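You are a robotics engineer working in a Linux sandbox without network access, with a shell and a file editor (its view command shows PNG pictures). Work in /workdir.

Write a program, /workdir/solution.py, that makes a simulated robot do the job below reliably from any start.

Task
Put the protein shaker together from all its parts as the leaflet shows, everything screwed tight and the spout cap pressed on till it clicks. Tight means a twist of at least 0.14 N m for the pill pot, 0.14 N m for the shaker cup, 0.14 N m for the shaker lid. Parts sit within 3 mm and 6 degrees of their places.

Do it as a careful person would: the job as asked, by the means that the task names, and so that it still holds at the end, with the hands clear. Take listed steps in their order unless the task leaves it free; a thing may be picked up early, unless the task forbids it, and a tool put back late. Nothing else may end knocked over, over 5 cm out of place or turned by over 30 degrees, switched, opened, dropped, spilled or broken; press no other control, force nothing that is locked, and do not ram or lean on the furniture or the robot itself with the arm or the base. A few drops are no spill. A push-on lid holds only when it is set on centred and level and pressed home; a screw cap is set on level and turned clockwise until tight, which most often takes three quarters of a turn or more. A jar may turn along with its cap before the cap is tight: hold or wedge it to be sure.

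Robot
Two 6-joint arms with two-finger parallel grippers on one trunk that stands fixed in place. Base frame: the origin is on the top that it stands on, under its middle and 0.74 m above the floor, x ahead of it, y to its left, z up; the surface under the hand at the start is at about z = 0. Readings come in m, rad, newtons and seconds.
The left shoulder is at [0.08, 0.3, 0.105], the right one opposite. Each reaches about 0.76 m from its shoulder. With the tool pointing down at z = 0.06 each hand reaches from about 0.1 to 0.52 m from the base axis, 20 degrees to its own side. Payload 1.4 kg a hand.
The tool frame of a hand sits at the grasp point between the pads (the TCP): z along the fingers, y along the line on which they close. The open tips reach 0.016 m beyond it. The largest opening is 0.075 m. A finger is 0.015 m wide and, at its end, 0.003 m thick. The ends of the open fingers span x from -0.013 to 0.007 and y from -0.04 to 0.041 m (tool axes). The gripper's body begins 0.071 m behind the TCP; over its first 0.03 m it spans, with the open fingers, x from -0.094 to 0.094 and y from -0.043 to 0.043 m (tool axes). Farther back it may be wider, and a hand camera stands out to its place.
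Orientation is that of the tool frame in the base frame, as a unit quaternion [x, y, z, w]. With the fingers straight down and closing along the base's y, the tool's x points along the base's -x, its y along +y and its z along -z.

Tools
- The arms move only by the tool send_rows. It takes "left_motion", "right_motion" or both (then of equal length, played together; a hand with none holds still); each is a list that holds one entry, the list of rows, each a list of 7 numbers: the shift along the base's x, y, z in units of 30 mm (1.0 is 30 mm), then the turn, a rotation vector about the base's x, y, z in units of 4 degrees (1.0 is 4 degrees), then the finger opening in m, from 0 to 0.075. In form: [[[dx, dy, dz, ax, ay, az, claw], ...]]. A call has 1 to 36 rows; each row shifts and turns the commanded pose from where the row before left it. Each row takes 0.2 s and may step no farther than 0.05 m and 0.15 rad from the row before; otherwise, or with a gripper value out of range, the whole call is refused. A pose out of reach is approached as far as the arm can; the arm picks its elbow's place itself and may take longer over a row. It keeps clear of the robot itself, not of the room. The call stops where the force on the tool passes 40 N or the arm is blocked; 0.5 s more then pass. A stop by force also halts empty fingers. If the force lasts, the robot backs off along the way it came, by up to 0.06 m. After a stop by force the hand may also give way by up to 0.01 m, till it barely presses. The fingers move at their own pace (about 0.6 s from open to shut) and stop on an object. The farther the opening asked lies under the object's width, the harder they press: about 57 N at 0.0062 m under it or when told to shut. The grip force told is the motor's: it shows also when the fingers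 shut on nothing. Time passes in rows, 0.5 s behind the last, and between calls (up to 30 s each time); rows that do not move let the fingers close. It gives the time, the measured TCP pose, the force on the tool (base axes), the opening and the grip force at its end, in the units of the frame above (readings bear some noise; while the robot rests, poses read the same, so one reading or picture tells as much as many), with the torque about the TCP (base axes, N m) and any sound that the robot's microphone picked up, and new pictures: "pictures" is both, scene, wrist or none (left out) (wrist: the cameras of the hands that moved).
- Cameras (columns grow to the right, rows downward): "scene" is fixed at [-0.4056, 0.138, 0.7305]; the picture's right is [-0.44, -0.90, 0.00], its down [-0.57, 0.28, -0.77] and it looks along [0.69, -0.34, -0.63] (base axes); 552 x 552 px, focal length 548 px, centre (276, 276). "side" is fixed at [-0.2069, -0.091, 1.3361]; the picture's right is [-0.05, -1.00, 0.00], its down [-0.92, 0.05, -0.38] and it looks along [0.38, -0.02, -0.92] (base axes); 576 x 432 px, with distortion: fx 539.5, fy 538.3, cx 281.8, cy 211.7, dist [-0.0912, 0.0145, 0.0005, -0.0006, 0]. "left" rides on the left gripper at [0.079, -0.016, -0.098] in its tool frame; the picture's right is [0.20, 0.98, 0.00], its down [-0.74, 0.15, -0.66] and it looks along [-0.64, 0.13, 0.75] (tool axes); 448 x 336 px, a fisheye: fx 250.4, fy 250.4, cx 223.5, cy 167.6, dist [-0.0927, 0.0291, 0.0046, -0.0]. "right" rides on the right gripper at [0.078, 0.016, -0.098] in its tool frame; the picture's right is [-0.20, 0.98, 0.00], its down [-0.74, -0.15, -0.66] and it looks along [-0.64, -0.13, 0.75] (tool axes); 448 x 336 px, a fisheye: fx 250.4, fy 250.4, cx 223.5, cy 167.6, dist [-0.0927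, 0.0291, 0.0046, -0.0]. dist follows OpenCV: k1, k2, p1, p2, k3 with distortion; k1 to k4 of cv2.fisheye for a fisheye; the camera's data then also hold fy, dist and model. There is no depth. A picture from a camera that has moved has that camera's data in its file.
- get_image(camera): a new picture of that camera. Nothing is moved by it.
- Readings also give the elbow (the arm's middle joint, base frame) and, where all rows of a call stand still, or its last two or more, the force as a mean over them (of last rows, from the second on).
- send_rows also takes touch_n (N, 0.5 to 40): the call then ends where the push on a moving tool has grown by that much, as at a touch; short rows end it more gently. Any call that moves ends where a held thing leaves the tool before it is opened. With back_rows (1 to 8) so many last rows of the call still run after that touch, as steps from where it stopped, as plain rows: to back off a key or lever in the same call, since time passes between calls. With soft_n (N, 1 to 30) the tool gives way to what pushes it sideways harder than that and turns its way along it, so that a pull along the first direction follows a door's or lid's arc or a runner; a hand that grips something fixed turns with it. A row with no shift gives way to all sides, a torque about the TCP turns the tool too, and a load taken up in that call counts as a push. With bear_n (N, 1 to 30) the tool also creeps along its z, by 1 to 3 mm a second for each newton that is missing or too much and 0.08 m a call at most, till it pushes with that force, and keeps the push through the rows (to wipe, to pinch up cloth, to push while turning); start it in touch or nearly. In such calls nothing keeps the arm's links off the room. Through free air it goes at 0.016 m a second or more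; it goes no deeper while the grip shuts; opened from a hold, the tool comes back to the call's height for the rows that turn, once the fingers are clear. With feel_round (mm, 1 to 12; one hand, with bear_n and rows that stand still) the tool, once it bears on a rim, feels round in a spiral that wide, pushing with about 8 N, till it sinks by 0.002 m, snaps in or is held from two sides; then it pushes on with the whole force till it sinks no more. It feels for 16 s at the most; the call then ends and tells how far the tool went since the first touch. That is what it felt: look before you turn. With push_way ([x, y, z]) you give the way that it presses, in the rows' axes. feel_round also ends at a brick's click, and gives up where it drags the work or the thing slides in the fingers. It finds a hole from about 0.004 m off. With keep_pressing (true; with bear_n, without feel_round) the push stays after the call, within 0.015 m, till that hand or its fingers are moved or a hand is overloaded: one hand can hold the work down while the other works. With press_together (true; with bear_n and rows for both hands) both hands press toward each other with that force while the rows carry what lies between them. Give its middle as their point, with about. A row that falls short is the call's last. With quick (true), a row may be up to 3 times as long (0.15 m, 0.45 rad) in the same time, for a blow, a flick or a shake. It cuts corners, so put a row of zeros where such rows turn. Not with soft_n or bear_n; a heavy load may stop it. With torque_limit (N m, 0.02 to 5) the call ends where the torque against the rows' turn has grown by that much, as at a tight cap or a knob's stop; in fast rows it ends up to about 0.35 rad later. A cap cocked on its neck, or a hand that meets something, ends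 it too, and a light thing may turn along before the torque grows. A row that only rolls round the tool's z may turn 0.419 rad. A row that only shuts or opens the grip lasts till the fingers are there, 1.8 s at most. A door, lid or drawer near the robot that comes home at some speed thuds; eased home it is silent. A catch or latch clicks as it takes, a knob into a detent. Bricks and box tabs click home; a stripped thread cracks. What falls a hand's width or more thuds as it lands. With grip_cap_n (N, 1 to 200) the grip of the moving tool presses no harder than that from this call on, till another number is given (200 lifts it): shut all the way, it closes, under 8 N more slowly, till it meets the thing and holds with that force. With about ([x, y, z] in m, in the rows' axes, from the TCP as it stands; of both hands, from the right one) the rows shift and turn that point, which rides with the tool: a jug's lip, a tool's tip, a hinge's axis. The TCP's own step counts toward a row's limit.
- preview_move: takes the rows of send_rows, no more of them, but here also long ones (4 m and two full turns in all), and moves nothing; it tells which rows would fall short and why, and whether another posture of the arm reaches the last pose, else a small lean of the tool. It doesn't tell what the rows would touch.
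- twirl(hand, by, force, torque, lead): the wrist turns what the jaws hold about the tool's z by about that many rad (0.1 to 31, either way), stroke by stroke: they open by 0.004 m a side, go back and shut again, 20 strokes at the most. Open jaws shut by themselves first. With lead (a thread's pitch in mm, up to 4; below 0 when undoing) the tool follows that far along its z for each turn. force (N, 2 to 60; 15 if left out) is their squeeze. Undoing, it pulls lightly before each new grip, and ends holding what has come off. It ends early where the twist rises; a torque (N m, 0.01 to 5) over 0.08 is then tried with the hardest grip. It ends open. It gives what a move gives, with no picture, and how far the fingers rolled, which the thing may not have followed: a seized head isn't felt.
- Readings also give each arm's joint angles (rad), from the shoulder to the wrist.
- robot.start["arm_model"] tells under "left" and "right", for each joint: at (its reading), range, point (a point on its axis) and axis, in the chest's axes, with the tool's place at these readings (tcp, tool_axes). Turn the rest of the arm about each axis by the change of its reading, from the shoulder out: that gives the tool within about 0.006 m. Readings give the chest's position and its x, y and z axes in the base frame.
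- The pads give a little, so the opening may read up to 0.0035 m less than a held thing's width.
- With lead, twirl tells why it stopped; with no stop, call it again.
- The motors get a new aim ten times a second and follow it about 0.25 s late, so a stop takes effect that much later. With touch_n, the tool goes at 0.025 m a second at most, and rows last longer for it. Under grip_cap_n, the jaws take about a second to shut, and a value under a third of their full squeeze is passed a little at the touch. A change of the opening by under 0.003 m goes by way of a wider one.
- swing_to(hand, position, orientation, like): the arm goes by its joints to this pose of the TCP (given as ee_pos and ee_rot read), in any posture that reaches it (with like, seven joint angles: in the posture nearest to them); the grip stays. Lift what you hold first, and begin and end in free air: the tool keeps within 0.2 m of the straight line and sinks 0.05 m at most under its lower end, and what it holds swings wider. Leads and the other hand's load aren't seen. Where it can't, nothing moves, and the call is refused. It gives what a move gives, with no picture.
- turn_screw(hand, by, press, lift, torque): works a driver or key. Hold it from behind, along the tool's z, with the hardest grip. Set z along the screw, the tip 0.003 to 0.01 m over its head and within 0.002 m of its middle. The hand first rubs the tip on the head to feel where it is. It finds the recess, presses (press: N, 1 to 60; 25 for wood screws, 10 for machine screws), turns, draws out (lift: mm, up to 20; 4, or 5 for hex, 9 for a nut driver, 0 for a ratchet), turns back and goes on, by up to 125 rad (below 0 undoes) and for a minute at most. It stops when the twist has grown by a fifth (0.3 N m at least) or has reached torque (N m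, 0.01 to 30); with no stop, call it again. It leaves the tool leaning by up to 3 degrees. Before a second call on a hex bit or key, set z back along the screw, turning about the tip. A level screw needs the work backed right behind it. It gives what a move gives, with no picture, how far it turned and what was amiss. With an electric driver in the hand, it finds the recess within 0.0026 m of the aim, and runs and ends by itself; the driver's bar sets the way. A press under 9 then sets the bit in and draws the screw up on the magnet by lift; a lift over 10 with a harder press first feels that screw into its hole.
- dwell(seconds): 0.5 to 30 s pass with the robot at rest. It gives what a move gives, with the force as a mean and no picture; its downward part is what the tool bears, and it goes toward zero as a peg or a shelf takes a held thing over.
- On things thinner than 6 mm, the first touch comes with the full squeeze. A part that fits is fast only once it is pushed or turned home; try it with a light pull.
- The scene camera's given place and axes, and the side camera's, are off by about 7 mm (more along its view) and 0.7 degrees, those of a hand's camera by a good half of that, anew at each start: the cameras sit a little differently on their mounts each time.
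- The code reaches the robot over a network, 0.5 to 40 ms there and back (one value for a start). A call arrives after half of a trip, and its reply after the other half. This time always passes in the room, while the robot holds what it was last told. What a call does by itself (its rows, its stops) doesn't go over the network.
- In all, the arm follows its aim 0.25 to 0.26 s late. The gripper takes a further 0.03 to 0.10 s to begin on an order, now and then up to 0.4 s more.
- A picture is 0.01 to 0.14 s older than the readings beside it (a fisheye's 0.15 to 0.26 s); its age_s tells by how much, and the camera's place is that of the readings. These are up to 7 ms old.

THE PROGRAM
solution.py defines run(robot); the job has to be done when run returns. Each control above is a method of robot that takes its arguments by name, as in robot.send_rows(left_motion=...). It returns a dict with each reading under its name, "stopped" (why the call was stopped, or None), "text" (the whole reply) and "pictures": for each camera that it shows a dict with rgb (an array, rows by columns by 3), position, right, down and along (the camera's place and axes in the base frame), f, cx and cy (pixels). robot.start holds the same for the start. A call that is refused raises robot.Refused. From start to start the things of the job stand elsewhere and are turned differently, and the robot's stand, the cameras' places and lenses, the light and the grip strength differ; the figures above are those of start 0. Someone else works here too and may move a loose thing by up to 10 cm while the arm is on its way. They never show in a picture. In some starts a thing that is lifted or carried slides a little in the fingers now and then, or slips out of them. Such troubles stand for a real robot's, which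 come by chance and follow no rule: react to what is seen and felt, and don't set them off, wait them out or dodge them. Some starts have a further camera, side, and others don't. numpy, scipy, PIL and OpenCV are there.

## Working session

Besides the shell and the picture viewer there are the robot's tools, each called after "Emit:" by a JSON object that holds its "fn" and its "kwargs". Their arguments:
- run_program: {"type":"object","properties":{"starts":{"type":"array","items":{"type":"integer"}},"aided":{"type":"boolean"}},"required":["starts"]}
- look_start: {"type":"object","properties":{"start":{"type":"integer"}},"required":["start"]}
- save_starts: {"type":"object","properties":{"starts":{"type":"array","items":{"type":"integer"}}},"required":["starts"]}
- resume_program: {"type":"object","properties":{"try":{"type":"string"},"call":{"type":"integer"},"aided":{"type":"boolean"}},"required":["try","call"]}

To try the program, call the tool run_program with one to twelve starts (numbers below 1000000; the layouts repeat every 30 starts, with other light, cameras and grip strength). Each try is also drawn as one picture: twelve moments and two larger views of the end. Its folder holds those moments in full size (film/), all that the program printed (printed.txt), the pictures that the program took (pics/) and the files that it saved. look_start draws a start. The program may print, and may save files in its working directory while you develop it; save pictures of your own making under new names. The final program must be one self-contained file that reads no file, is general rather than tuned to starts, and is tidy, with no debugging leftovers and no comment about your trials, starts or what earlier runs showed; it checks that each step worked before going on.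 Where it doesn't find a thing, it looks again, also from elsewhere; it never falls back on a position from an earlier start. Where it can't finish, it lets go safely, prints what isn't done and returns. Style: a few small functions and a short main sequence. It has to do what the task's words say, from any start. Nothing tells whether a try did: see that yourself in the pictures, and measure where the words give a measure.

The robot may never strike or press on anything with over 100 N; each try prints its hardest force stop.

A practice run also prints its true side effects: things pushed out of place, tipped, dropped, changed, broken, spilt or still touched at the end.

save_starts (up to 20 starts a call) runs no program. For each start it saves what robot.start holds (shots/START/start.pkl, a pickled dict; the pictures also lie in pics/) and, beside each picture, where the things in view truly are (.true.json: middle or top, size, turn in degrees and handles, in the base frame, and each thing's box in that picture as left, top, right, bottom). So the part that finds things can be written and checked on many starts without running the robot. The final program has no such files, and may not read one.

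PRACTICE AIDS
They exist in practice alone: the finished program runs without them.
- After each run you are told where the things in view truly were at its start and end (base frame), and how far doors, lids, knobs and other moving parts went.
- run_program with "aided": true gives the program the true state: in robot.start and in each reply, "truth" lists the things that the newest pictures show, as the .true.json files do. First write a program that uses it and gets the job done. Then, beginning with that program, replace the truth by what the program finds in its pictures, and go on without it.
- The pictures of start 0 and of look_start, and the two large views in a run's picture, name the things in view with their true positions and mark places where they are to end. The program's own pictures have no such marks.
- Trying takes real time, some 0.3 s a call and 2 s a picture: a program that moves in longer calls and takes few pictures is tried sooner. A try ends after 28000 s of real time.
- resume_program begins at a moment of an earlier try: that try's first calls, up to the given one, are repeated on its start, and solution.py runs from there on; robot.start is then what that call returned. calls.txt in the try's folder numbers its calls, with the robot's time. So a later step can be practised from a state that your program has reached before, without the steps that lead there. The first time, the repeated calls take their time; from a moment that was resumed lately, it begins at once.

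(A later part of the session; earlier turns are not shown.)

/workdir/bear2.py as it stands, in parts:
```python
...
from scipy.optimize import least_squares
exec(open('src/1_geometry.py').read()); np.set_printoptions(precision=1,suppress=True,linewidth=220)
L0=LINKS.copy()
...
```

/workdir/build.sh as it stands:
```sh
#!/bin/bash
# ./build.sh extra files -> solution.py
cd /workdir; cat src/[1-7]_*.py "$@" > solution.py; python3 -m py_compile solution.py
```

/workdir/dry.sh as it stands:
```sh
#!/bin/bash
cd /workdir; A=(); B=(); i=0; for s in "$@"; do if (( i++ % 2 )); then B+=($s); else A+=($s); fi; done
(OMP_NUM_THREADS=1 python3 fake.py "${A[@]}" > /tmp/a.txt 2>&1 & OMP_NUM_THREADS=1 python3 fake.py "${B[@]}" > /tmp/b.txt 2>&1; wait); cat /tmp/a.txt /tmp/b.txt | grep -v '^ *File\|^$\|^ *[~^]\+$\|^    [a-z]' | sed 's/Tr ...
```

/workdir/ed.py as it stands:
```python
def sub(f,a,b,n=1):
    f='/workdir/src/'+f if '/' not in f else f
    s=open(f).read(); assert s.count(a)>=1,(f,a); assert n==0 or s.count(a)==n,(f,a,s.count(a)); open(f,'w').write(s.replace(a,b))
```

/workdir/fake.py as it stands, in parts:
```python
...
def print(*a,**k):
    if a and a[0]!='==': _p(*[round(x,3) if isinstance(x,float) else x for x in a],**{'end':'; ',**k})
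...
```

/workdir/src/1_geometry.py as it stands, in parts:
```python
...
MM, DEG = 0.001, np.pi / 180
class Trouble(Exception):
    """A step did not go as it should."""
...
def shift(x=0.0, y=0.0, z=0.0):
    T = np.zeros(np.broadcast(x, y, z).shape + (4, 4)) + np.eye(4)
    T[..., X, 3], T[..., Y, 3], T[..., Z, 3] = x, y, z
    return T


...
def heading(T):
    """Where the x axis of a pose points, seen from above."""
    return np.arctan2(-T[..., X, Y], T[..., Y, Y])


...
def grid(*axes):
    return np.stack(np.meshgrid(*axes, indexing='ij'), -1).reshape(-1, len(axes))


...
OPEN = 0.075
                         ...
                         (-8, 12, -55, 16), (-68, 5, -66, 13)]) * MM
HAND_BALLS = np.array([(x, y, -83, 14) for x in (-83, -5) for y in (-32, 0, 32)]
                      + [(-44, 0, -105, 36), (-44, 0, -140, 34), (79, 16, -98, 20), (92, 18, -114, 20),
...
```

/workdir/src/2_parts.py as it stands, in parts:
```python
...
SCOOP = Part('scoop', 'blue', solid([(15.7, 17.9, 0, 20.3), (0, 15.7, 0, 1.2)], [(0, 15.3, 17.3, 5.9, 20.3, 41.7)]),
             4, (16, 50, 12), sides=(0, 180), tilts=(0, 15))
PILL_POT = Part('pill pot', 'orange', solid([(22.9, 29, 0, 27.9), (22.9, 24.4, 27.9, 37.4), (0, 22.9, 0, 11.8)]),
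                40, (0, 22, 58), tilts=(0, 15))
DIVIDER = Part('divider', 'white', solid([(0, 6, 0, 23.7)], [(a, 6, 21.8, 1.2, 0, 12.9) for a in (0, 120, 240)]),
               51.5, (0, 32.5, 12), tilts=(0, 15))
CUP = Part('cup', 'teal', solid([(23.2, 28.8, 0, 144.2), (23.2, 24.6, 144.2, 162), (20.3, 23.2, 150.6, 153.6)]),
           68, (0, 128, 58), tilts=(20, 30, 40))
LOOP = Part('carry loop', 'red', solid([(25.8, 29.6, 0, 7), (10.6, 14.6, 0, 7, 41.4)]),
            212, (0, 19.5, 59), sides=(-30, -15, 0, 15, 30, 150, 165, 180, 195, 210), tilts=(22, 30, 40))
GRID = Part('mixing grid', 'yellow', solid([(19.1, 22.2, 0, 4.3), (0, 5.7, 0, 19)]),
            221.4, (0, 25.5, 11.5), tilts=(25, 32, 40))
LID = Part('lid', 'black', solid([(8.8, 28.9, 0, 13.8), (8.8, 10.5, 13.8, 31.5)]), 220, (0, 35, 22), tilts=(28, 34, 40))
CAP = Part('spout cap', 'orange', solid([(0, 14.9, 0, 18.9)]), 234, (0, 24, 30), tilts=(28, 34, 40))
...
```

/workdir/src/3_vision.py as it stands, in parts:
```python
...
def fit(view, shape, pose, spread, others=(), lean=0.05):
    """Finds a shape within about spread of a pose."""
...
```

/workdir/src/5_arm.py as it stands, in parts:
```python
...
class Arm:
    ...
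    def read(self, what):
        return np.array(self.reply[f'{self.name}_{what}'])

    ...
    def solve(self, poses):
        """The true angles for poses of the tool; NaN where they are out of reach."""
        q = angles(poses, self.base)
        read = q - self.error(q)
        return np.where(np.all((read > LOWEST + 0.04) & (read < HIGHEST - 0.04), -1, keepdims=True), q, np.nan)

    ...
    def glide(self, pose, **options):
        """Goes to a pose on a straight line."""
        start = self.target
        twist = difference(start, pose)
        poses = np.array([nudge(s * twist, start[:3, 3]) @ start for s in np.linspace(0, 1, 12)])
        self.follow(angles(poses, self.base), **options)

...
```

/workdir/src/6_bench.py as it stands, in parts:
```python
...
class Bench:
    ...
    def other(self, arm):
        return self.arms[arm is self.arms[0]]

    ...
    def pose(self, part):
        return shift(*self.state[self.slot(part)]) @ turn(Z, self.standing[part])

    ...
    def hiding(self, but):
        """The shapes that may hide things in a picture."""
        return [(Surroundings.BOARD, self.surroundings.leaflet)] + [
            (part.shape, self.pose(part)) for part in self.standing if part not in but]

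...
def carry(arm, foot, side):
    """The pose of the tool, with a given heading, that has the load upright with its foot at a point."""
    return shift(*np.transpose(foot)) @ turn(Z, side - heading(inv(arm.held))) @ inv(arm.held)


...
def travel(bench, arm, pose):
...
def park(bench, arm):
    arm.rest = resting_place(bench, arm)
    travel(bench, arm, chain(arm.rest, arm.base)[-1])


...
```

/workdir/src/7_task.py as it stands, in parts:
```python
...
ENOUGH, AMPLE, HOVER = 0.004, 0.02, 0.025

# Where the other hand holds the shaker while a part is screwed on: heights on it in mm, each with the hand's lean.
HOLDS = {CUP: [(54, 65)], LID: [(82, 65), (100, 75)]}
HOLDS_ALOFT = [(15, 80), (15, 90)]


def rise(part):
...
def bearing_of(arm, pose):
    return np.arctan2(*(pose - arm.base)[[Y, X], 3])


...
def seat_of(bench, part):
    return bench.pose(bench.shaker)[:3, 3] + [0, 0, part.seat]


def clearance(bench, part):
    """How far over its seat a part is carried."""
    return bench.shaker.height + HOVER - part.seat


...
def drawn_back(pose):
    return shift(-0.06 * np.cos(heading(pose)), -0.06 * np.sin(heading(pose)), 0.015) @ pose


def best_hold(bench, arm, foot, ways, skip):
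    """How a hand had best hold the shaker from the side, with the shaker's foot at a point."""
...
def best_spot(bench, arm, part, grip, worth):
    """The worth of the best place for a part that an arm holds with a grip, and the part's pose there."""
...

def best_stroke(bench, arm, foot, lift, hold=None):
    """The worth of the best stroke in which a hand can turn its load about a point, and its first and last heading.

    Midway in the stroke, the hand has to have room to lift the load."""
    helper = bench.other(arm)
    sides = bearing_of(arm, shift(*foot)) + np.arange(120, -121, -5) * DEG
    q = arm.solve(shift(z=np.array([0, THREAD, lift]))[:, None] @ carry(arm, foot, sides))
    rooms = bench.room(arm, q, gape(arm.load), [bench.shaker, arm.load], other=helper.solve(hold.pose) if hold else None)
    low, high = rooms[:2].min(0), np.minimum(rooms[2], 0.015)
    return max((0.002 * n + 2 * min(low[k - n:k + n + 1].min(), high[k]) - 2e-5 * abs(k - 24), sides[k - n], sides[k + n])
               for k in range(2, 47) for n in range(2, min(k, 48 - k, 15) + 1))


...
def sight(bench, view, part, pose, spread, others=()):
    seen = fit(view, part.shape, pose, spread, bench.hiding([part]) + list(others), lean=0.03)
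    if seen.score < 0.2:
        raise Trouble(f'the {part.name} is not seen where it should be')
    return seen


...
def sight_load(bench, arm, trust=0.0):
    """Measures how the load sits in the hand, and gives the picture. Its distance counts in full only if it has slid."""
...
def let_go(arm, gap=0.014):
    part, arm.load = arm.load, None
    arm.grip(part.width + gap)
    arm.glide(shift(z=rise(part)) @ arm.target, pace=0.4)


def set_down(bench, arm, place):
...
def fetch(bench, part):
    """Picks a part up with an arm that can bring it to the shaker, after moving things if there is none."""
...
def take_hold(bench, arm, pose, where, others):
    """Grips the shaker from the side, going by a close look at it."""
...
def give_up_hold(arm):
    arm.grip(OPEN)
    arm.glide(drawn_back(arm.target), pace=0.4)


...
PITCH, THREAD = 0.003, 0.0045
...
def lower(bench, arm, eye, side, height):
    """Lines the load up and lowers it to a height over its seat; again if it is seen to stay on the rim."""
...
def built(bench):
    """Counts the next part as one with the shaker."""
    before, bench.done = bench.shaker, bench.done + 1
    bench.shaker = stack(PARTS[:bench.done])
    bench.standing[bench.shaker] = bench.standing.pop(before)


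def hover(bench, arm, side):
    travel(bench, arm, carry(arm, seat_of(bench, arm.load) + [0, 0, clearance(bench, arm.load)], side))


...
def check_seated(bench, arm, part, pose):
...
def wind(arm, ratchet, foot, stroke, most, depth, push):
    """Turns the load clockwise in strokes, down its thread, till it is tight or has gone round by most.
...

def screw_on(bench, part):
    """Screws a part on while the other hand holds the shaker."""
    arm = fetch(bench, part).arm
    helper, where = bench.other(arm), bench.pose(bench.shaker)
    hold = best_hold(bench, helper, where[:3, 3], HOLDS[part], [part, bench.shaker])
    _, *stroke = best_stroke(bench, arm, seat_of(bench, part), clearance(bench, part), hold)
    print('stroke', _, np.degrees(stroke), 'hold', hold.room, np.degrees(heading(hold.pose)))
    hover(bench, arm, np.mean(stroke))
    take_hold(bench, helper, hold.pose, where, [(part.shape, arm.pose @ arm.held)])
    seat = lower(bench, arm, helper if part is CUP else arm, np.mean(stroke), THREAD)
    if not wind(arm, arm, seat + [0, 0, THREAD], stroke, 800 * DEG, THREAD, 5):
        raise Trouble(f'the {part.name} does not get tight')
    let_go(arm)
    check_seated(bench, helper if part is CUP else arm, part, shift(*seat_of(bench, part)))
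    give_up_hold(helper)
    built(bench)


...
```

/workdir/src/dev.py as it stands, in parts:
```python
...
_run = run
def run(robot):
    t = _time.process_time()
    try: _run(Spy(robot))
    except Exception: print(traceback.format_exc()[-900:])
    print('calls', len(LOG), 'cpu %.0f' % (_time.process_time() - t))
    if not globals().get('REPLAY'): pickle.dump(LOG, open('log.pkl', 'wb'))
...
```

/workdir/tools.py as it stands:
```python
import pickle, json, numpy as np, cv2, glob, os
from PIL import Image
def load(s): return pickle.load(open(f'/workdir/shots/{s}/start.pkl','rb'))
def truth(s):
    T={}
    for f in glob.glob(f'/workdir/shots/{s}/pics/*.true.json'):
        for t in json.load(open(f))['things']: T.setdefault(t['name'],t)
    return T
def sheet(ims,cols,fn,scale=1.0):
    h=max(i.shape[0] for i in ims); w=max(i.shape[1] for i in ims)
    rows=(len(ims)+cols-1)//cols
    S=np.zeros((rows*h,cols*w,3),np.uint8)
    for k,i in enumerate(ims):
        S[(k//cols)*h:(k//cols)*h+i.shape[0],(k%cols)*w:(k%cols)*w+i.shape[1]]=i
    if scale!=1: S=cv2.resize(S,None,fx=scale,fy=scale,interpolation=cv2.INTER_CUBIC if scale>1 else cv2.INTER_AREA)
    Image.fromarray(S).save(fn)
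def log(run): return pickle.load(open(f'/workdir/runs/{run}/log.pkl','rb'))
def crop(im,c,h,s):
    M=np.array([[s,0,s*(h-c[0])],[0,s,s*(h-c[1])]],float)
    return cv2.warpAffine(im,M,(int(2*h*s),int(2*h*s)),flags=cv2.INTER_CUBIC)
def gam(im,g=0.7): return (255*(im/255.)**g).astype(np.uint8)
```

View /workdir/v/b.png

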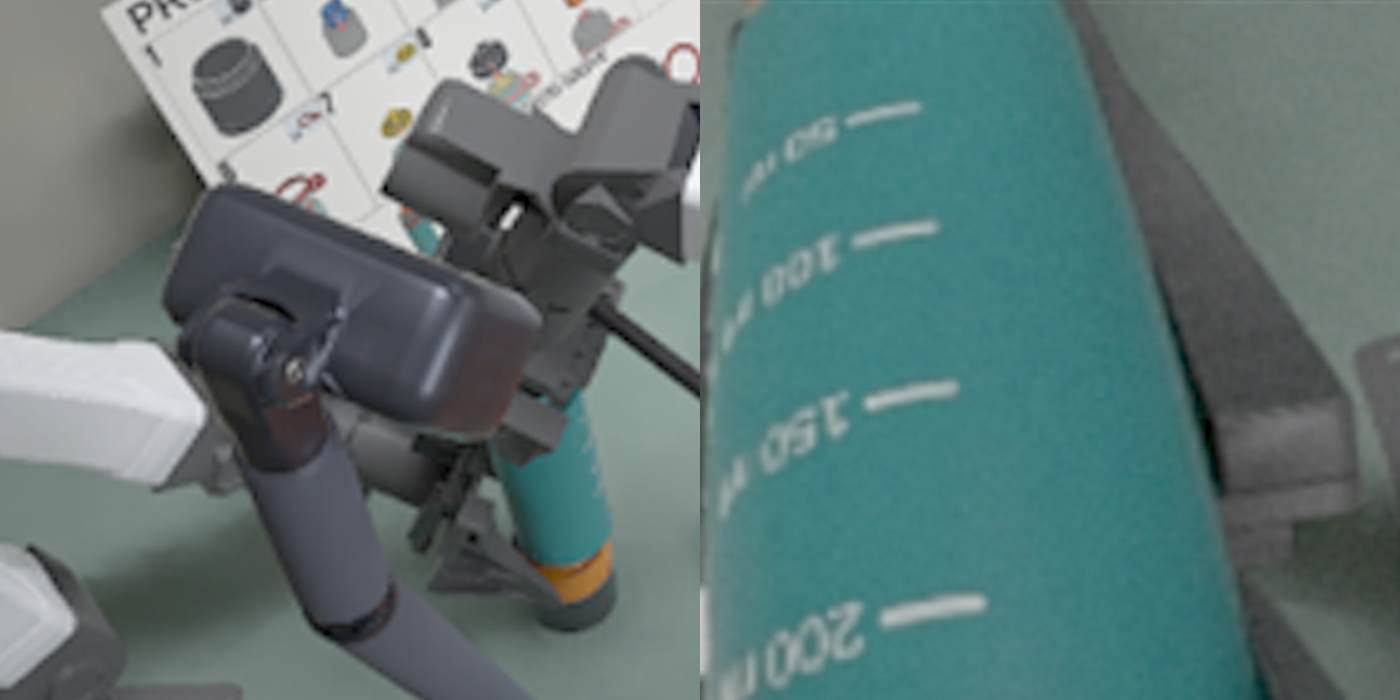

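```bash
cd /workdir
cat > t.py <<'E'
from ed import sub
sub('1_geometry.py',"""HAND_BALLS = np.array([(x, y, -83, 14) for x in (-83, -5) for y in (-32, 0, 32)]""",
"""HAND_BALLS = np.array([(x, y, z, r) for x, z, r in ((-85, -80, 18), (-5, -83, 14)) for y in (-30, 0, 30)]""")
sub('7_task.py',"""# Where the other hand holds the shaker while a part is screwed on: heights on it in mm, each with the hand's lean.
HOLDS = {CUP: [(54, 65)], LID: [(82, 65), (100, 75)]}
HOLDS_ALOFT = [(15, 80), (15, 90)]
""","""# Where the other hand holds the shaker while a part is screwed on: heights on it in mm, each with the hand's lean.
# On the table there is room for that only under the lid; for the cup the hand just watches from there.
HOLDS = {CUP: [(70, 50)], LID: [(100, 75), (115, 85)]}
HOLDS_ALOFT = {PILL_POT: [(15, 80), (15, 90)], CUP: [(25, 77), (25, 87)]}
""")
s=open('src/7_task.py').read()
a=s.index('def screw_on(bench, part):'); b=s.index('def run(robot):')
s=s[:a]+'''def start_thread(bench, part):
    """Sets a part on its thread, the other hand at its post. Gives the arm, the part's foot and the stroke."""
    arm = fetch(bench, part).arm
    helper, where = bench.other(arm), bench.pose(bench.shaker)
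    post = best_hold(bench, helper, where[:3, 3], HOLDS[part], [part, bench.shaker]).pose if part in HOLDS else helper.pose
    post = drawn_back(post) if part is CUP else post
    _, *stroke = best_stroke(bench, arm, seat_of(bench, part), clearance(bench, part), post)
    print('stroke', _, np.degrees(stroke), 'post', np.degrees(heading(post)))
    hover(bench, arm, np.mean(stroke))
    if part is CUP:
        helper.opening = OPEN
        travel(bench, helper, post)
    if part is LID:
        take_hold(bench, helper, post, where, [(part.shape, arm.pose @ arm.held)])
    return arm, lower(bench, arm, helper if part is CUP else arm, np.mean(stroke), THREAD) + [0, 0, THREAD], stroke


def screw_on(bench, part):
    """Screws a part on tight while the other hand holds the shaker."""
    arm, foot, stroke = start_thread(bench, part)
    if not wind(arm, arm, foot, stroke, 800 * DEG, THREAD, 5):
        raise Trouble(f'the {part.name} does not get tight')
    let_go(arm)
    check_seated(bench, arm, part, shift(*seat_of(bench, part)))
    give_up_hold(bench.other(arm))
    built(bench)


def run_down(bench, part):
    """Screws a part most of the way on, pressing the shaker to the table so that it does not turn along."""
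    arm, foot, stroke = start_thread(bench, part)
    wind(arm, arm, foot, stroke, 480 * DEG, THREAD, 12)
    built(bench)
    del bench.standing[bench.shaker]
    arm.load, arm.held = bench.shaker, arm.held @ shift(z=-part.seat)


def best_aloft(bench, arm, part):
    """Where in the air the shaker had best be held for both hands: its foot, the other hand's grip and the stroke."""
    helper, here, ways = bench.other(arm), (arm.pose @ arm.held)[:3, 3], []
    for foot in grid(np.arange(0.15, 0.45, 0.03), np.arange(-0.15, 0.16, 0.03), [0.06, 0.08, 0.095, 0.11]):
        hold = best_hold(bench, helper, foot, HOLDS_ALOFT[part], [bench.shaker])
        if hold.room > ENOUGH:
            worth, *stroke = best_stroke(bench, arm, foot, 0.01, hold.pose)
            ways.append((worth + min(hold.room, AMPLE) - 0.03 * norm(foot - here) - 0.1 * foot[Z], foot, hold.pose, stroke))
    print('aloft', *[x if k == 0 else x * 1e3 if k == 1 else np.degrees(heading(x) if k == 2 else x) for k, x in enumerate(max(ways, key=lambda way: way[0]))])
    return max(ways, key=lambda way: way[0])[1:]


def tighten(bench, part):
    """Lifts the shaker by a part that is run down, holds it by its foot with the other hand, and turns it tight."""
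    arm = next(arm for arm in bench.arms if arm.load)
    helper = bench.other(arm)
    park(bench, helper)
    foot, hold, stroke = best_aloft(bench, arm, part)
    value, place = best_spot(bench, arm, bench.shaker, inv(arm.held), site_worth)
    print('site', value, place[:2, 3] * 1e3)
    arm.glide(shift(z=0.05) @ arm.target, pace=0.3)
    sight_load(bench, arm)
    travel(bench, arm, carry(arm, foot, np.mean(stroke)))
    take_hold(bench, helper, hold, shift(*foot), [])
    if not wind(arm, helper, foot, stroke, 540 * DEG, 0, 0):
        raise Trouble(f'the {part.name} does not get tight')
    give_up_hold(helper)
    park(bench, helper)
    set_down(bench, arm, place)


STEPS = [(insert, SCOOP), (run_down, PILL_POT), (tighten, PILL_POT), (insert, DIVIDER), (run_down, CUP), (tighten, CUP),
         (insert, LOOP), (insert, GRID), (screw_on, LID), (press_on, CAP)]


'''+s[b:]
open('src/7_task.py','w').write(s)
sub('7_task.py',"def best_stroke(bench, arm, foot, lift, hold=None):","def best_stroke(bench, arm, foot, lift, post):")
sub('7_task.py',"""    helper = bench.other(arm)
    sides = bearing_of(arm, shift(*foot)) + np.arange(120""","""    sides = bearing_of(arm, shift(*foot)) + np.arange(120""")
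sub('7_task.py',"other=helper.solve(hold.pose) if hold else None)","other=bench.other(arm).solve(post))")
sub('7_task.py',"Midway in the stroke, the hand has to have room to lift the load.","Midway in the stroke, the hand has to have room to lift the load. The other hand is at its post.")
E
python3 t.py && ./build.sh src/dev.py && time ./dry.sh 0 4 9 20 3 17 | cut -c1-900
```

```text
start 0: scoop l0 2; pill pot r0 20; stroke 0.06 [123.4 -26.6] post 10.0; aloft 0.009 [ 300. -150.   95.] -61.928 [ -8. -88.]; site 0.272 [120. -60.]; divider r0 20; cup r30 19; stroke 0.044 [111.  41.] post -100.541; aloft 0.05 [150. -60.  80.] -95.964 [94.4 44.4]; site 0.234 [120. -60.]; carry loop r30 19; mixing grid l32 19; lid r40 16; stroke 0.044 [116.  46.] post -100.545; spout cap l34 19; calls 193 cpu 16; 
start 9: scoop l30 4; relocate scoop True; scoop l0 19; pill pot l0 18; stroke 0.059 [   7.9 -142.1] post -20.0; aloft 0.015 [300. 150.  95.] 41.928 [ 88. -12.]; site 0.275 [150.   0.]; divider r0 20; cup l45 22; relocate cup True; cup r30 18; stroke 0.042 [103.3  43.3] post -113.301; aloft 0.05 [150.   0.  80.] -113.301 [98.3 48.3]; site 0.237 [120. -60.]; carry loop l30 19; mixing grid l32 19; lid r40 16; stroke 0.044 [116.  46.] post -110.545; spout cap l34 19; calls 215 cpu 18; 
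start 3: scoop r0 20; pill pot r0 19; stroke 0.06 [136.1 -13.9] post 10.0; aloft 0.013 [ 300. -150.   95.] -41.928 [ 12. -88.]; site 0.262 [150.   0.]; divider l15 18; cup l30 19; stroke 0.042 [ -78.3 -138.3] post 63.301; aloft 0.05 [150. -30.  80.] 111.565 [-49.7 -99.7]; site 0.237 [150. -30.]; carry loop r30 19; mixing grid l32 19; lid r0 23; relocate lid True; lid r40 18; stroke 0.046 [116.6  36.6] post -104.745; spout cap r34 19; calls 199 cpu 21; 
start 4: scoop r15 18; pill pot r0 20; stroke 0.06 [105.6 -44.4] post 20.0; aloft 0.011 [ 300. -150.   95.] -61.928 [ -8. -88.]; site 0.25 [150.   0.]; divider l0 20; cup r30 19; stroke 0.044 [113.3  43.3] post -103.307; aloft 0.05 [150.   0.  80.] -103.301 [98.3 48.3]; site 0.198 [150.   0.]; carry loop r30 19; mixing grid l32 19; lid r40 18; stroke 0.046 [123.3  43.3] post -103.312; spout cap l34 19; calls 190 cpu 16; 
start 20: scoop r0 20; pill pot r0 20; stroke 0.06 [129.2 -20.8] post 10.0; aloft 0.01 [ 300. -120.   95.] -60.255 [ -3.1 -83.1]; site 0.213 [120. -60.]; divider l0 20; cup r30 19; stroke 0.044 [111.  41.] post -100.541; aloft 0.05 [150. -60.  80.] -105.964 [94.4 44.4]; site 0.159 [120. -60.]; carry loop r30 19; mixing grid l32 19; lid r40 16; stroke 0.044 [116.  46.] post -110.545; spout cap r34 19; calls 195 cpu 17; 
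start 17: scoop l0 20; pill pot l0 20; stroke 0.06 [ 77.6 -72.4] post 0.0; aloft 0.009 [300. 150.  95.] 61.928 [88.  8.]; site 0.237 [270. -60.]; divider l15 18; cup l40 17; stroke 0.042 [ -59.7 -119.7] post 78.824; aloft 0.056 [270.  30.  80.] 87.529 [ -7.1 -97.1]; site 0.194 [270.  30.]; carry loop l30 19; mixing grid l32 19; lid l40 18; stroke 0.05 [  -2.1 -102.1] post 77.543; spout cap r40 15; calls 178 cpu 15; 
real	0m55.441s
user	1m42.475s
sys	0m1.263s
```

Emit:
{"fn": "run_program", "kwargs": {"starts": [4], "aided": true}}

```text
start 4: the program ran to its end; ended at 361 s after 158 calls; force stops 0; side effects: shake divider is still touched; picture: runs/022_start4/film.png
truly, at the start (base frame, m): powder pot middle [0.359, -0.123, 0.025], turned -166.0 degrees; powder scoop middle [0.441, -0.208, 0.022], turned 38.0 degrees; pill divider middle [0.087, -0.089, 0.012], turned 60.0 degrees; carry loop middle [0.513, -0.154, 0.004], turned -172.0 degrees; mixing grid middle [0.276, -0.175, 0.01], turned -145.0 degrees; pill pot middle [0.292, -0.041, 0.019], turned 173.0 degrees; shaker cup middle [0.252, -0.427, 0.081], turned -76.0 degrees; shaker lid middle [0.405, -0.288, 0.016], turned -116.0 degrees; spout cap middle [0.185, -0.096, 0.01], turned 129.0 degrees; red day pod middle [0.544, -0.482, 0.014], turned -41.0 degrees; green day pod middle [0.602, -0.424, 0.014], turned -48.0 degrees; blue day pod middle [0.66, -0.366, 0.014], turned -39.0 degrees; leaflet middle [0.522, 0.083, 0.133], turned -45.0 degrees; yellow day pod middle [0.593, -0.531, 0.014], turned -43.0 degrees; purple day pod middle [0.651, -0.473, 0.014], turned -47.0 degrees; pink day pod middle [0.709, -0.415, 0.014], turned -42.0 degrees
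truly, at the end (base frame, m): powder pot middle [0.153, 0.004, 0.025], turned -28.0 degrees; powder scoop middle [0.152, 0.005, 0.026], turned 167.0 degrees; pill divider middle [0.155, 0.009, 0.065], turned -14.0 degrees; carry loop middle [0.513, -0.154, 0.004], turned -172.0 degrees; mixing grid middle [0.276, -0.175, 0.01], turned -145.0 degrees; pill pot middle [0.153, 0.004, 0.059], turned 75.0 degrees; shaker cup middle [0.252, -0.427, 0.081], turned -76.0 degrees; shaker lid middle [0.405, -0.288, 0.016], turned -116.0 degrees; spout cap middle [0.185, -0.096, 0.01], turned 129.0 degrees; leaflet middle [0.522, 0.083, 0.133], turned -45.0 degrees; red day pod middle [0.544, -0.482, 0.014], turned -41.0 degrees
4.] tilt 1 1 yaw 42.0 -171.0
   #99 r stroke [0. 0. 0.] lag [-4.3  6.3  5. ] Fz 8.6 Tz 0.07 w 0.0569 true [0. 0. 3.] tilt 1 1 yaw -107.0 -176.0
   #105 r stroke [0. 0. 0.] lag [-3.4  8.7  5.1] Fz 6.1 Tz 0.02 w 0.0566 true [1. 0. 2.] tilt 0 0 yaw 104.0 -180.0
   #110 r stroke [0. 0. 0.] lag [-7.5  2.   5.2] Fz 6.4 Tz 0.07 w 0.057 true [0. 1. 1.] tilt 0 0 yaw -1.0 178.0
== pill pot
aloft 0.01276207686196831 [ 300. -150.   95.] -62.62961868981576 [ -8.2 -88.2]
site 0.2505850977853749 [150.   0.]
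   #120 r stroke [0. 0. 0.] lag [-0.6  0.4  0.1] Fz -1.3 Tz 0.09 w 0.057 true [0. 0. 0.] tilt 0 0 yaw -89.0 128.0
   #125 TEXT stopped in row 14 (right hand): the torque grew by the amount asked; the commanded pose is now the measured one
STOP the right arm stopped: stopped in row 14 (right hand): the torque grew by the amount asked; the commanded pose is now the measured one left 500.00000000000006 42.590886541705096
   #125 r stop [0. 0. 0.] lag [0. 0. 0.] Fz -2.6 Tz -0.09 w 0.057 true [0. 1. 0.] tilt 1 1 yaw -52.0 -155.0
== divider
   #148 l line [-0.7 -0.6 -1.3] lag [-1.1  0.3 -0.4] Fz 1.4 Tz 0.06 w 0.0104 true [-1.2 -0.9 44.5] tilt 0 0 yaw -14.0 75.0
   #150 l line [-0.4  0.2  0.6] lag [-1.3  0.5 -0. ] Fz -0.1 Tz 0.02 w 0.0104 true [-1.2  0.1 34.5] tilt 0 0 yaw -14.0 75.0
   #152 l line [-0.5 -0.7  0.2] lag [-1.3  0.7 -0.2] Fz 0.7 Tz 0.02 w 0.0104 true [-0.2  0.1 29.5] tilt 0 0 yaw -14.0 75.0
   #154 l line [ 0.8  1.3 -1.3] lag [-0.9  1.5 -1.2] Fz 1.7 Tz 0.03 w 0.0104 true [ 0.8  1.1 28.5] tilt 0 0 yaw -14.0 75.0
   #156 l line [ 1.5 -0.4 -0.3] lag [-0.6  1.  -1.2] Fz -1.4 Tz -0.01 w 0.0104 true [ 0.8  0.1 29.5] tilt 0 0 yaw -14.0 75.0
Traceback (most recent call last):
  File "solution.py", line 1502, in run
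    try: _run(Spy(robot))
         ~~~~^^^^^^^^^^^^
  File "solution.py", line 1469, in run
    step(bench, part)
    ~~~~^^^^^^^^^^^^^
  File "solution.py", line 1339, in insert
    lower(bench, arm, arm, side, 0.0155 if part is SCOOP else 0.0005)
    ~~~~~^^^^^^^^^^^^^^^^^^^^^^^^^^^^^^^^^^^^^^^^^^^^^^^^^^^^^^^^^^^^
  File "solution.py", line 1300, in lower
    off = off_seat(bench, arm, eye)
  File "solution.py", line 1174, in off_seat
    view = sight_load(bench, arm)
  File "solution.py", line 1157, in sight_load
    seen = sight(bench, view, arm.load, pose, 0.006)
  File "solution.py", line 1141, in sight
    raise Trouble(f'the {part.name} is not seen where it should be')
<run_path>.Trouble: the divider is not seen where it should be

calls 159 cpu 42
```

```bash
cd /workdir && python3 replay.py 022_start4 140 158 | tail -3
```

```text
Trouble: the divider is not seen where it should be

calls 159 cpu 32
```

View /workdir/v/a.png

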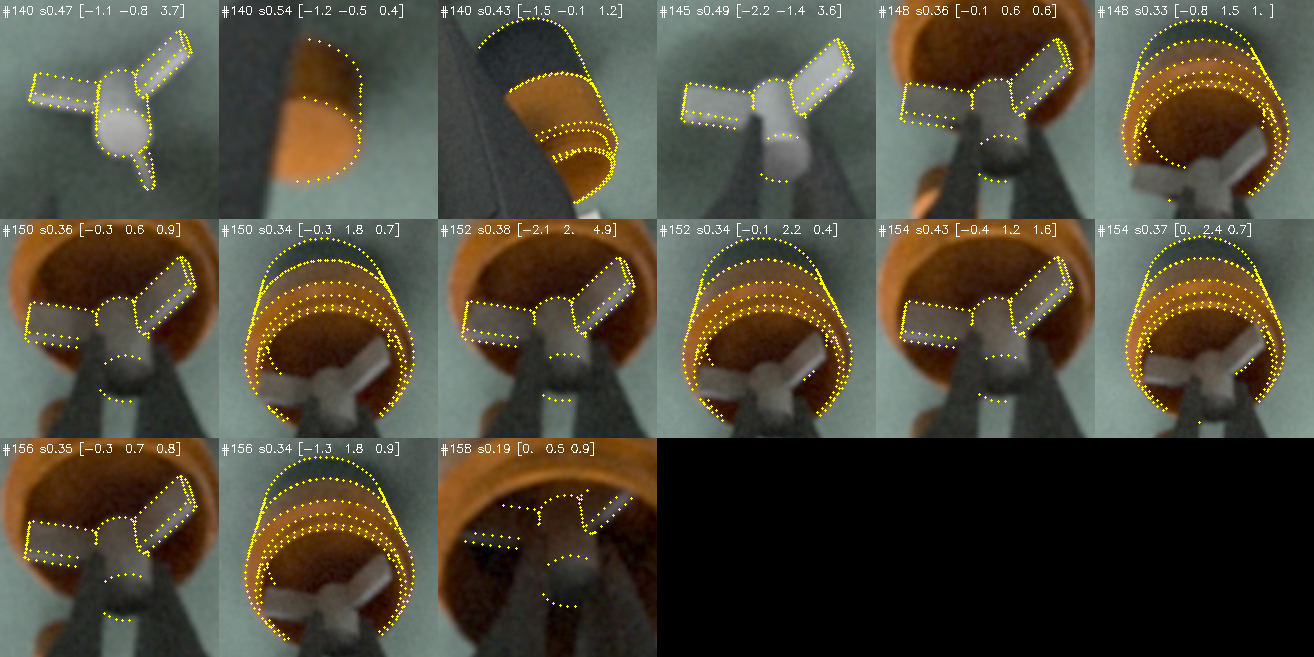

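```bash
cd /workdir && cat > t.py <<'E'
from ed import sub
sub('7_task.py',"""    seen = sight(bench, view, arm.load, pose, 0.006)
    (across, along)""","""    seen = fit(view, arm.load.shape, pose, 0.006, bench.hiding([]), lean=0.03)
    if seen.score < 0.25:
        return view
    (across, along)""")
E
python3 t.py && ./build.sh src/dev.py
```

```text
(no output)
```

Emit:
{"fn": "run_program", "kwargs": {"starts": [4], "aided": true}}

```text
start 4: the program ran to its end; ended at 213 s after 92 calls; force stops 0; side effects: none; picture: runs/023_start4/film.png
truly, at the start (base frame, m): powder pot middle [0.359, -0.123, 0.025], turned -166.0 degrees; powder scoop middle [0.441, -0.208, 0.022], turned 38.0 degrees; pill divider middle [0.087, -0.089, 0.012], turned 60.0 degrees; carry loop middle [0.513, -0.154, 0.004], turned -172.0 degrees; mixing grid middle [0.276, -0.175, 0.01], turned -145.0 degrees; pill pot middle [0.292, -0.041, 0.019], turned 173.0 degrees; shaker cup middle [0.252, -0.427, 0.081], turned -76.0 degrees; shaker lid middle [0.405, -0.288, 0.016], turned -116.0 degrees; spout cap middle [0.185, -0.096, 0.01], turned 129.0 degrees; red day pod middle [0.544, -0.482, 0.014], turned -41.0 degrees; green day pod middle [0.602, -0.424, 0.014], turned -48.0 degrees; blue day pod middle [0.66, -0.366, 0.014], turned -39.0 degrees; leaflet middle [0.522, 0.083, 0.133], turned -45.0 degrees; yellow day pod middle [0.593, -0.531, 0.014], turned -43.0 degrees; purple day pod middle [0.651, -0.473, 0.014], turned -47.0 degrees; pink day pod middle [0.709, -0.415, 0.014], turned -42.0 degrees
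truly, at the end (base frame, m): powder pot middle [0.364, -0.248, 0.029], turned -38.0 degrees; powder scoop middle [0.363, -0.249, 0.024], turned 145.0 degrees; pill divider middle [0.087, -0.089, 0.012], turned 60.0 degrees; carry loop middle [0.513, -0.154, 0.004], turned -172.0 degrees; mixing grid middle [0.199, -0.194, 0.01], turned -179.0 degrees; pill pot middle [0.343, -0.276, 0.029], turned 142.0 degrees; shaker cup middle [0.252, -0.427, 0.081], turned -76.0 degrees; shaker lid middle [0.405, -0.288, 0.016], turned -116.0 degrees; spout cap middle [0.185, -0.096, 0.01], turned 129.0 degrees; leaflet middle [0.522, 0.083, 0.133], turned -45.0 degrees; green day pod middle [0.602, -0.424, 0.014], turned -48.0 degrees; blue day pod middle [0.66, -0.366, 0.014], turned -39.0 degrees; red day pod middle [0.544, -0.482, 0.014], turned -41.0 degrees
9 Tz -0.01 w 0.0107 true [-1.  0. 48.] tilt 0 0 yaw 29.0 -166.0
   #51 r lowered [ 0.3 -0.4  0.6] lag [ 0.1 -0.5  3.1] Fz 1.4 Tz -0.03 w 0.0107 true [ 0. -1. 16.] tilt 1 0 yaw 29.0 -166.0
   #54 r seated 0.43 along [-0.7 -0.3  1.5] [ 0.2 -0.6  0. ] lag [ 2.2 -0.2  0.8] Fz 1.5 Tz -0.05 w 0.0197 true [ 0. -1.  0.] tilt 0 0 yaw 29.0 -166.0
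== pill pot
stroke 0.06 [105.1 -44.9] post 19.966709667847127
   #64 r line [ 0.7 -0.5 -2.8] lag [-0.7 -0.2 -0.7] Fz 1.2 Tz -0.02 w 0.0568 true [ 1. -1. 28.] tilt 0 0 yaw 157.0 -166.0
   #66 r line [ 0.  -0.6 -2.7] lag [-0.7 -0.8 -0.8] Fz 0.9 Tz -0.01 w 0.0568 true [ 0. -1. 18.] tilt 0 0 yaw 157.0 -166.0
   #68 r line [0.  0.1 0.5] lag [-0.9 -0.5 -0.9] Fz 0.5 Tz 0.01 w 0.0568 true [ 0.  0. 17.] tilt 0 0 yaw 157.0 -166.0
   #70 r lowered [-0.8 -0.6  1.8] lag [-1.7 -0.8 -0.3] Fz 1.0 Tz 0.0 w 0.0568 true [-1.  0.  8.] tilt 0 0 yaw 157.0 -166.0
   #71 r stroke [0. 0. 0.] lag [-2.6  3.7  1.4] Fz 2.9 Tz 0.02 w 0.0568 true [0. 1. 4.] tilt 0 0 yaw 83.0 -174.0
   #77 r stroke [0. 0. 0.] lag [-4.6  3.7  4. ] Fz 9.5 Tz 0.02 w 0.057 true [0. 0. 3.] tilt 0 0 yaw -66.0 -179.0
   #83 r stroke [0. 0. 0.] lag [-4.8  6.8  3.8] Fz 8.8 Tz 0.02 w 0.0565 true [1. 0. 2.] tilt 0 0 yaw 144.0 177.0
   #88 r stroke [0. 0. 0.] lag [-8.5  0.5  4.1] Fz 6.8 Tz 0.06 w 0.0568 true [0. 1. 1.] tilt 0 0 yaw 40.0 174.0
== pill pot
aloft 0.008797201273961663 [ 300. -150.   95.] -62.524820922676014 [ -8.2 -88.2]
site 0.2525010130232669 [150.   0.]
   #92 TEXT stopped in row 14 (right hand): the held thing left the tool; the commanded pose is now the measured one
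in run
    step(bench, part)
    ~~~~^^^^^^^^^^^^^
  File "solution.py", line 1453, in tighten
    travel(bench, arm, carry(arm, foot, np.mean(stroke)))
    ~~~~~~^^^^^^^^^^^^^^^^^^^^^^^^^^^^^^^^^^^^^^^^^^^^^^^
  File "solution.py", line 899, in travel
    arm.follow(Pathfinder(bench, arm).route(goal), pace=0.35 if arm.load is bench.shaker else 0.8, rest=2)
    ~~~~~~~~~~^^^^^^^^^^^^^^^^^^^^^^^^^^^^^^^^^^^^^^^^^^^^^^^^^^^^^^^^^^^^^^^^^^^^^^^^^^^^^^^^^^^^^^^^^^^^
  File "solution.py", line 623, in follow
    self.send(chain(path, self.plinth)[-1], **options)
    ~~~~~~~~~^^^^^^^^^^^^^^^^^^^^^^^^^^^^^^^^^^^^^^^^^
  File "solution.py", line 607, in send
    raise Trouble(f"the {self.name} arm stopped: {self.reply['stopped'] or 'out of reach'}")
<run_path>.Trouble: the right arm stopped: stopped in row 14 (right hand): the held thing left the tool; the commanded pose is now the measured one

calls 93 cpu 32
```

```bash
cd /workdir && cat > t.py <<'E'
from tools import *
L=log('023_start4')
for k in range(88,93):
    n,kw,r=L[k]
    print(k,r['time'],len(kw['right_motion'][0]) if 'right_motion' in kw else 0,r['right_ee_pos'],r['right_width'],r['right_grasp_force'],[(t['name'],t['centre'],t['tilt']) for t in r.get('truth') or [] if t['name'] in('powder pot',)])
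print(r['text'][:200]); print([k for k in r if k not in('text','pictures','truth') and not k.startswith(('left','right'))])
fs=sorted(glob.glob('runs/023_start4/film/*.png'))[-2:]
sheet([gam(crop(np.array(Image.open(f).convert('RGB')),(330,190),90,3)) for f in fs],2,'v/b.png')
E
python3 t.py
```

```text
88 199.0 31 [0.3568, -0.1205, 0.0646] 0.0568 57.0 [('powder pot', [0.356, -0.121, 0.025], 0)]
89 199.7 1 [0.3572, -0.12, 0.067] 0.0568 56.7 [('powder pot', [0.357, -0.12, 0.026], 0)]
90 208.6 6 [0.358, -0.1202, 0.1143] 0.0568 56.7 [('powder pot', [0.358, -0.12, 0.073], 0)]
91 209.4 1 [0.3581, -0.1201, 0.1145] 0.0568 56.7 [('powder pot', [0.358, -0.12, 0.074], 0)]
92 212.7 22 [0.3224, -0.135, 0.143] 0.0 43.4 [('powder pot', [0.364, -0.248, 0.029], 90)]
time: 212.7
left_ee_pos: [0.2097, 0.3575, 0.2447]
left_ee_rot: [-0.174, 0.932, 0.065, 0.312]
left_force: [-0.1, -0.3, 1.6]
left_ft_torque: [0.0, 0.02, 0.0]
left_width: 0.075
left_grasp_force: 0.1
left
['stopped', 'time', 'chest position', 'chest axes', 'stopped in row 14 (right hand)']
```

View /workdir/v/b.png

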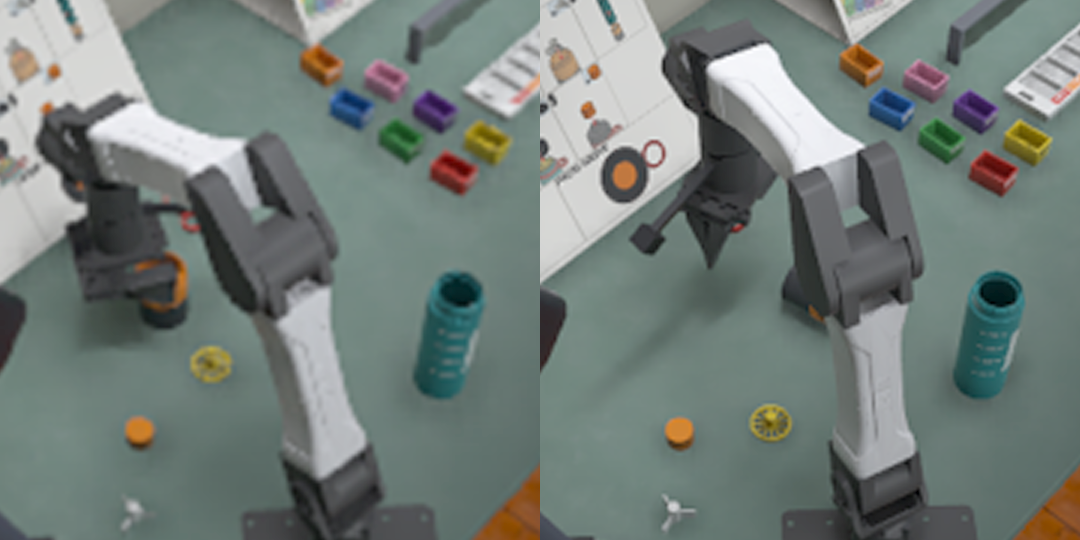

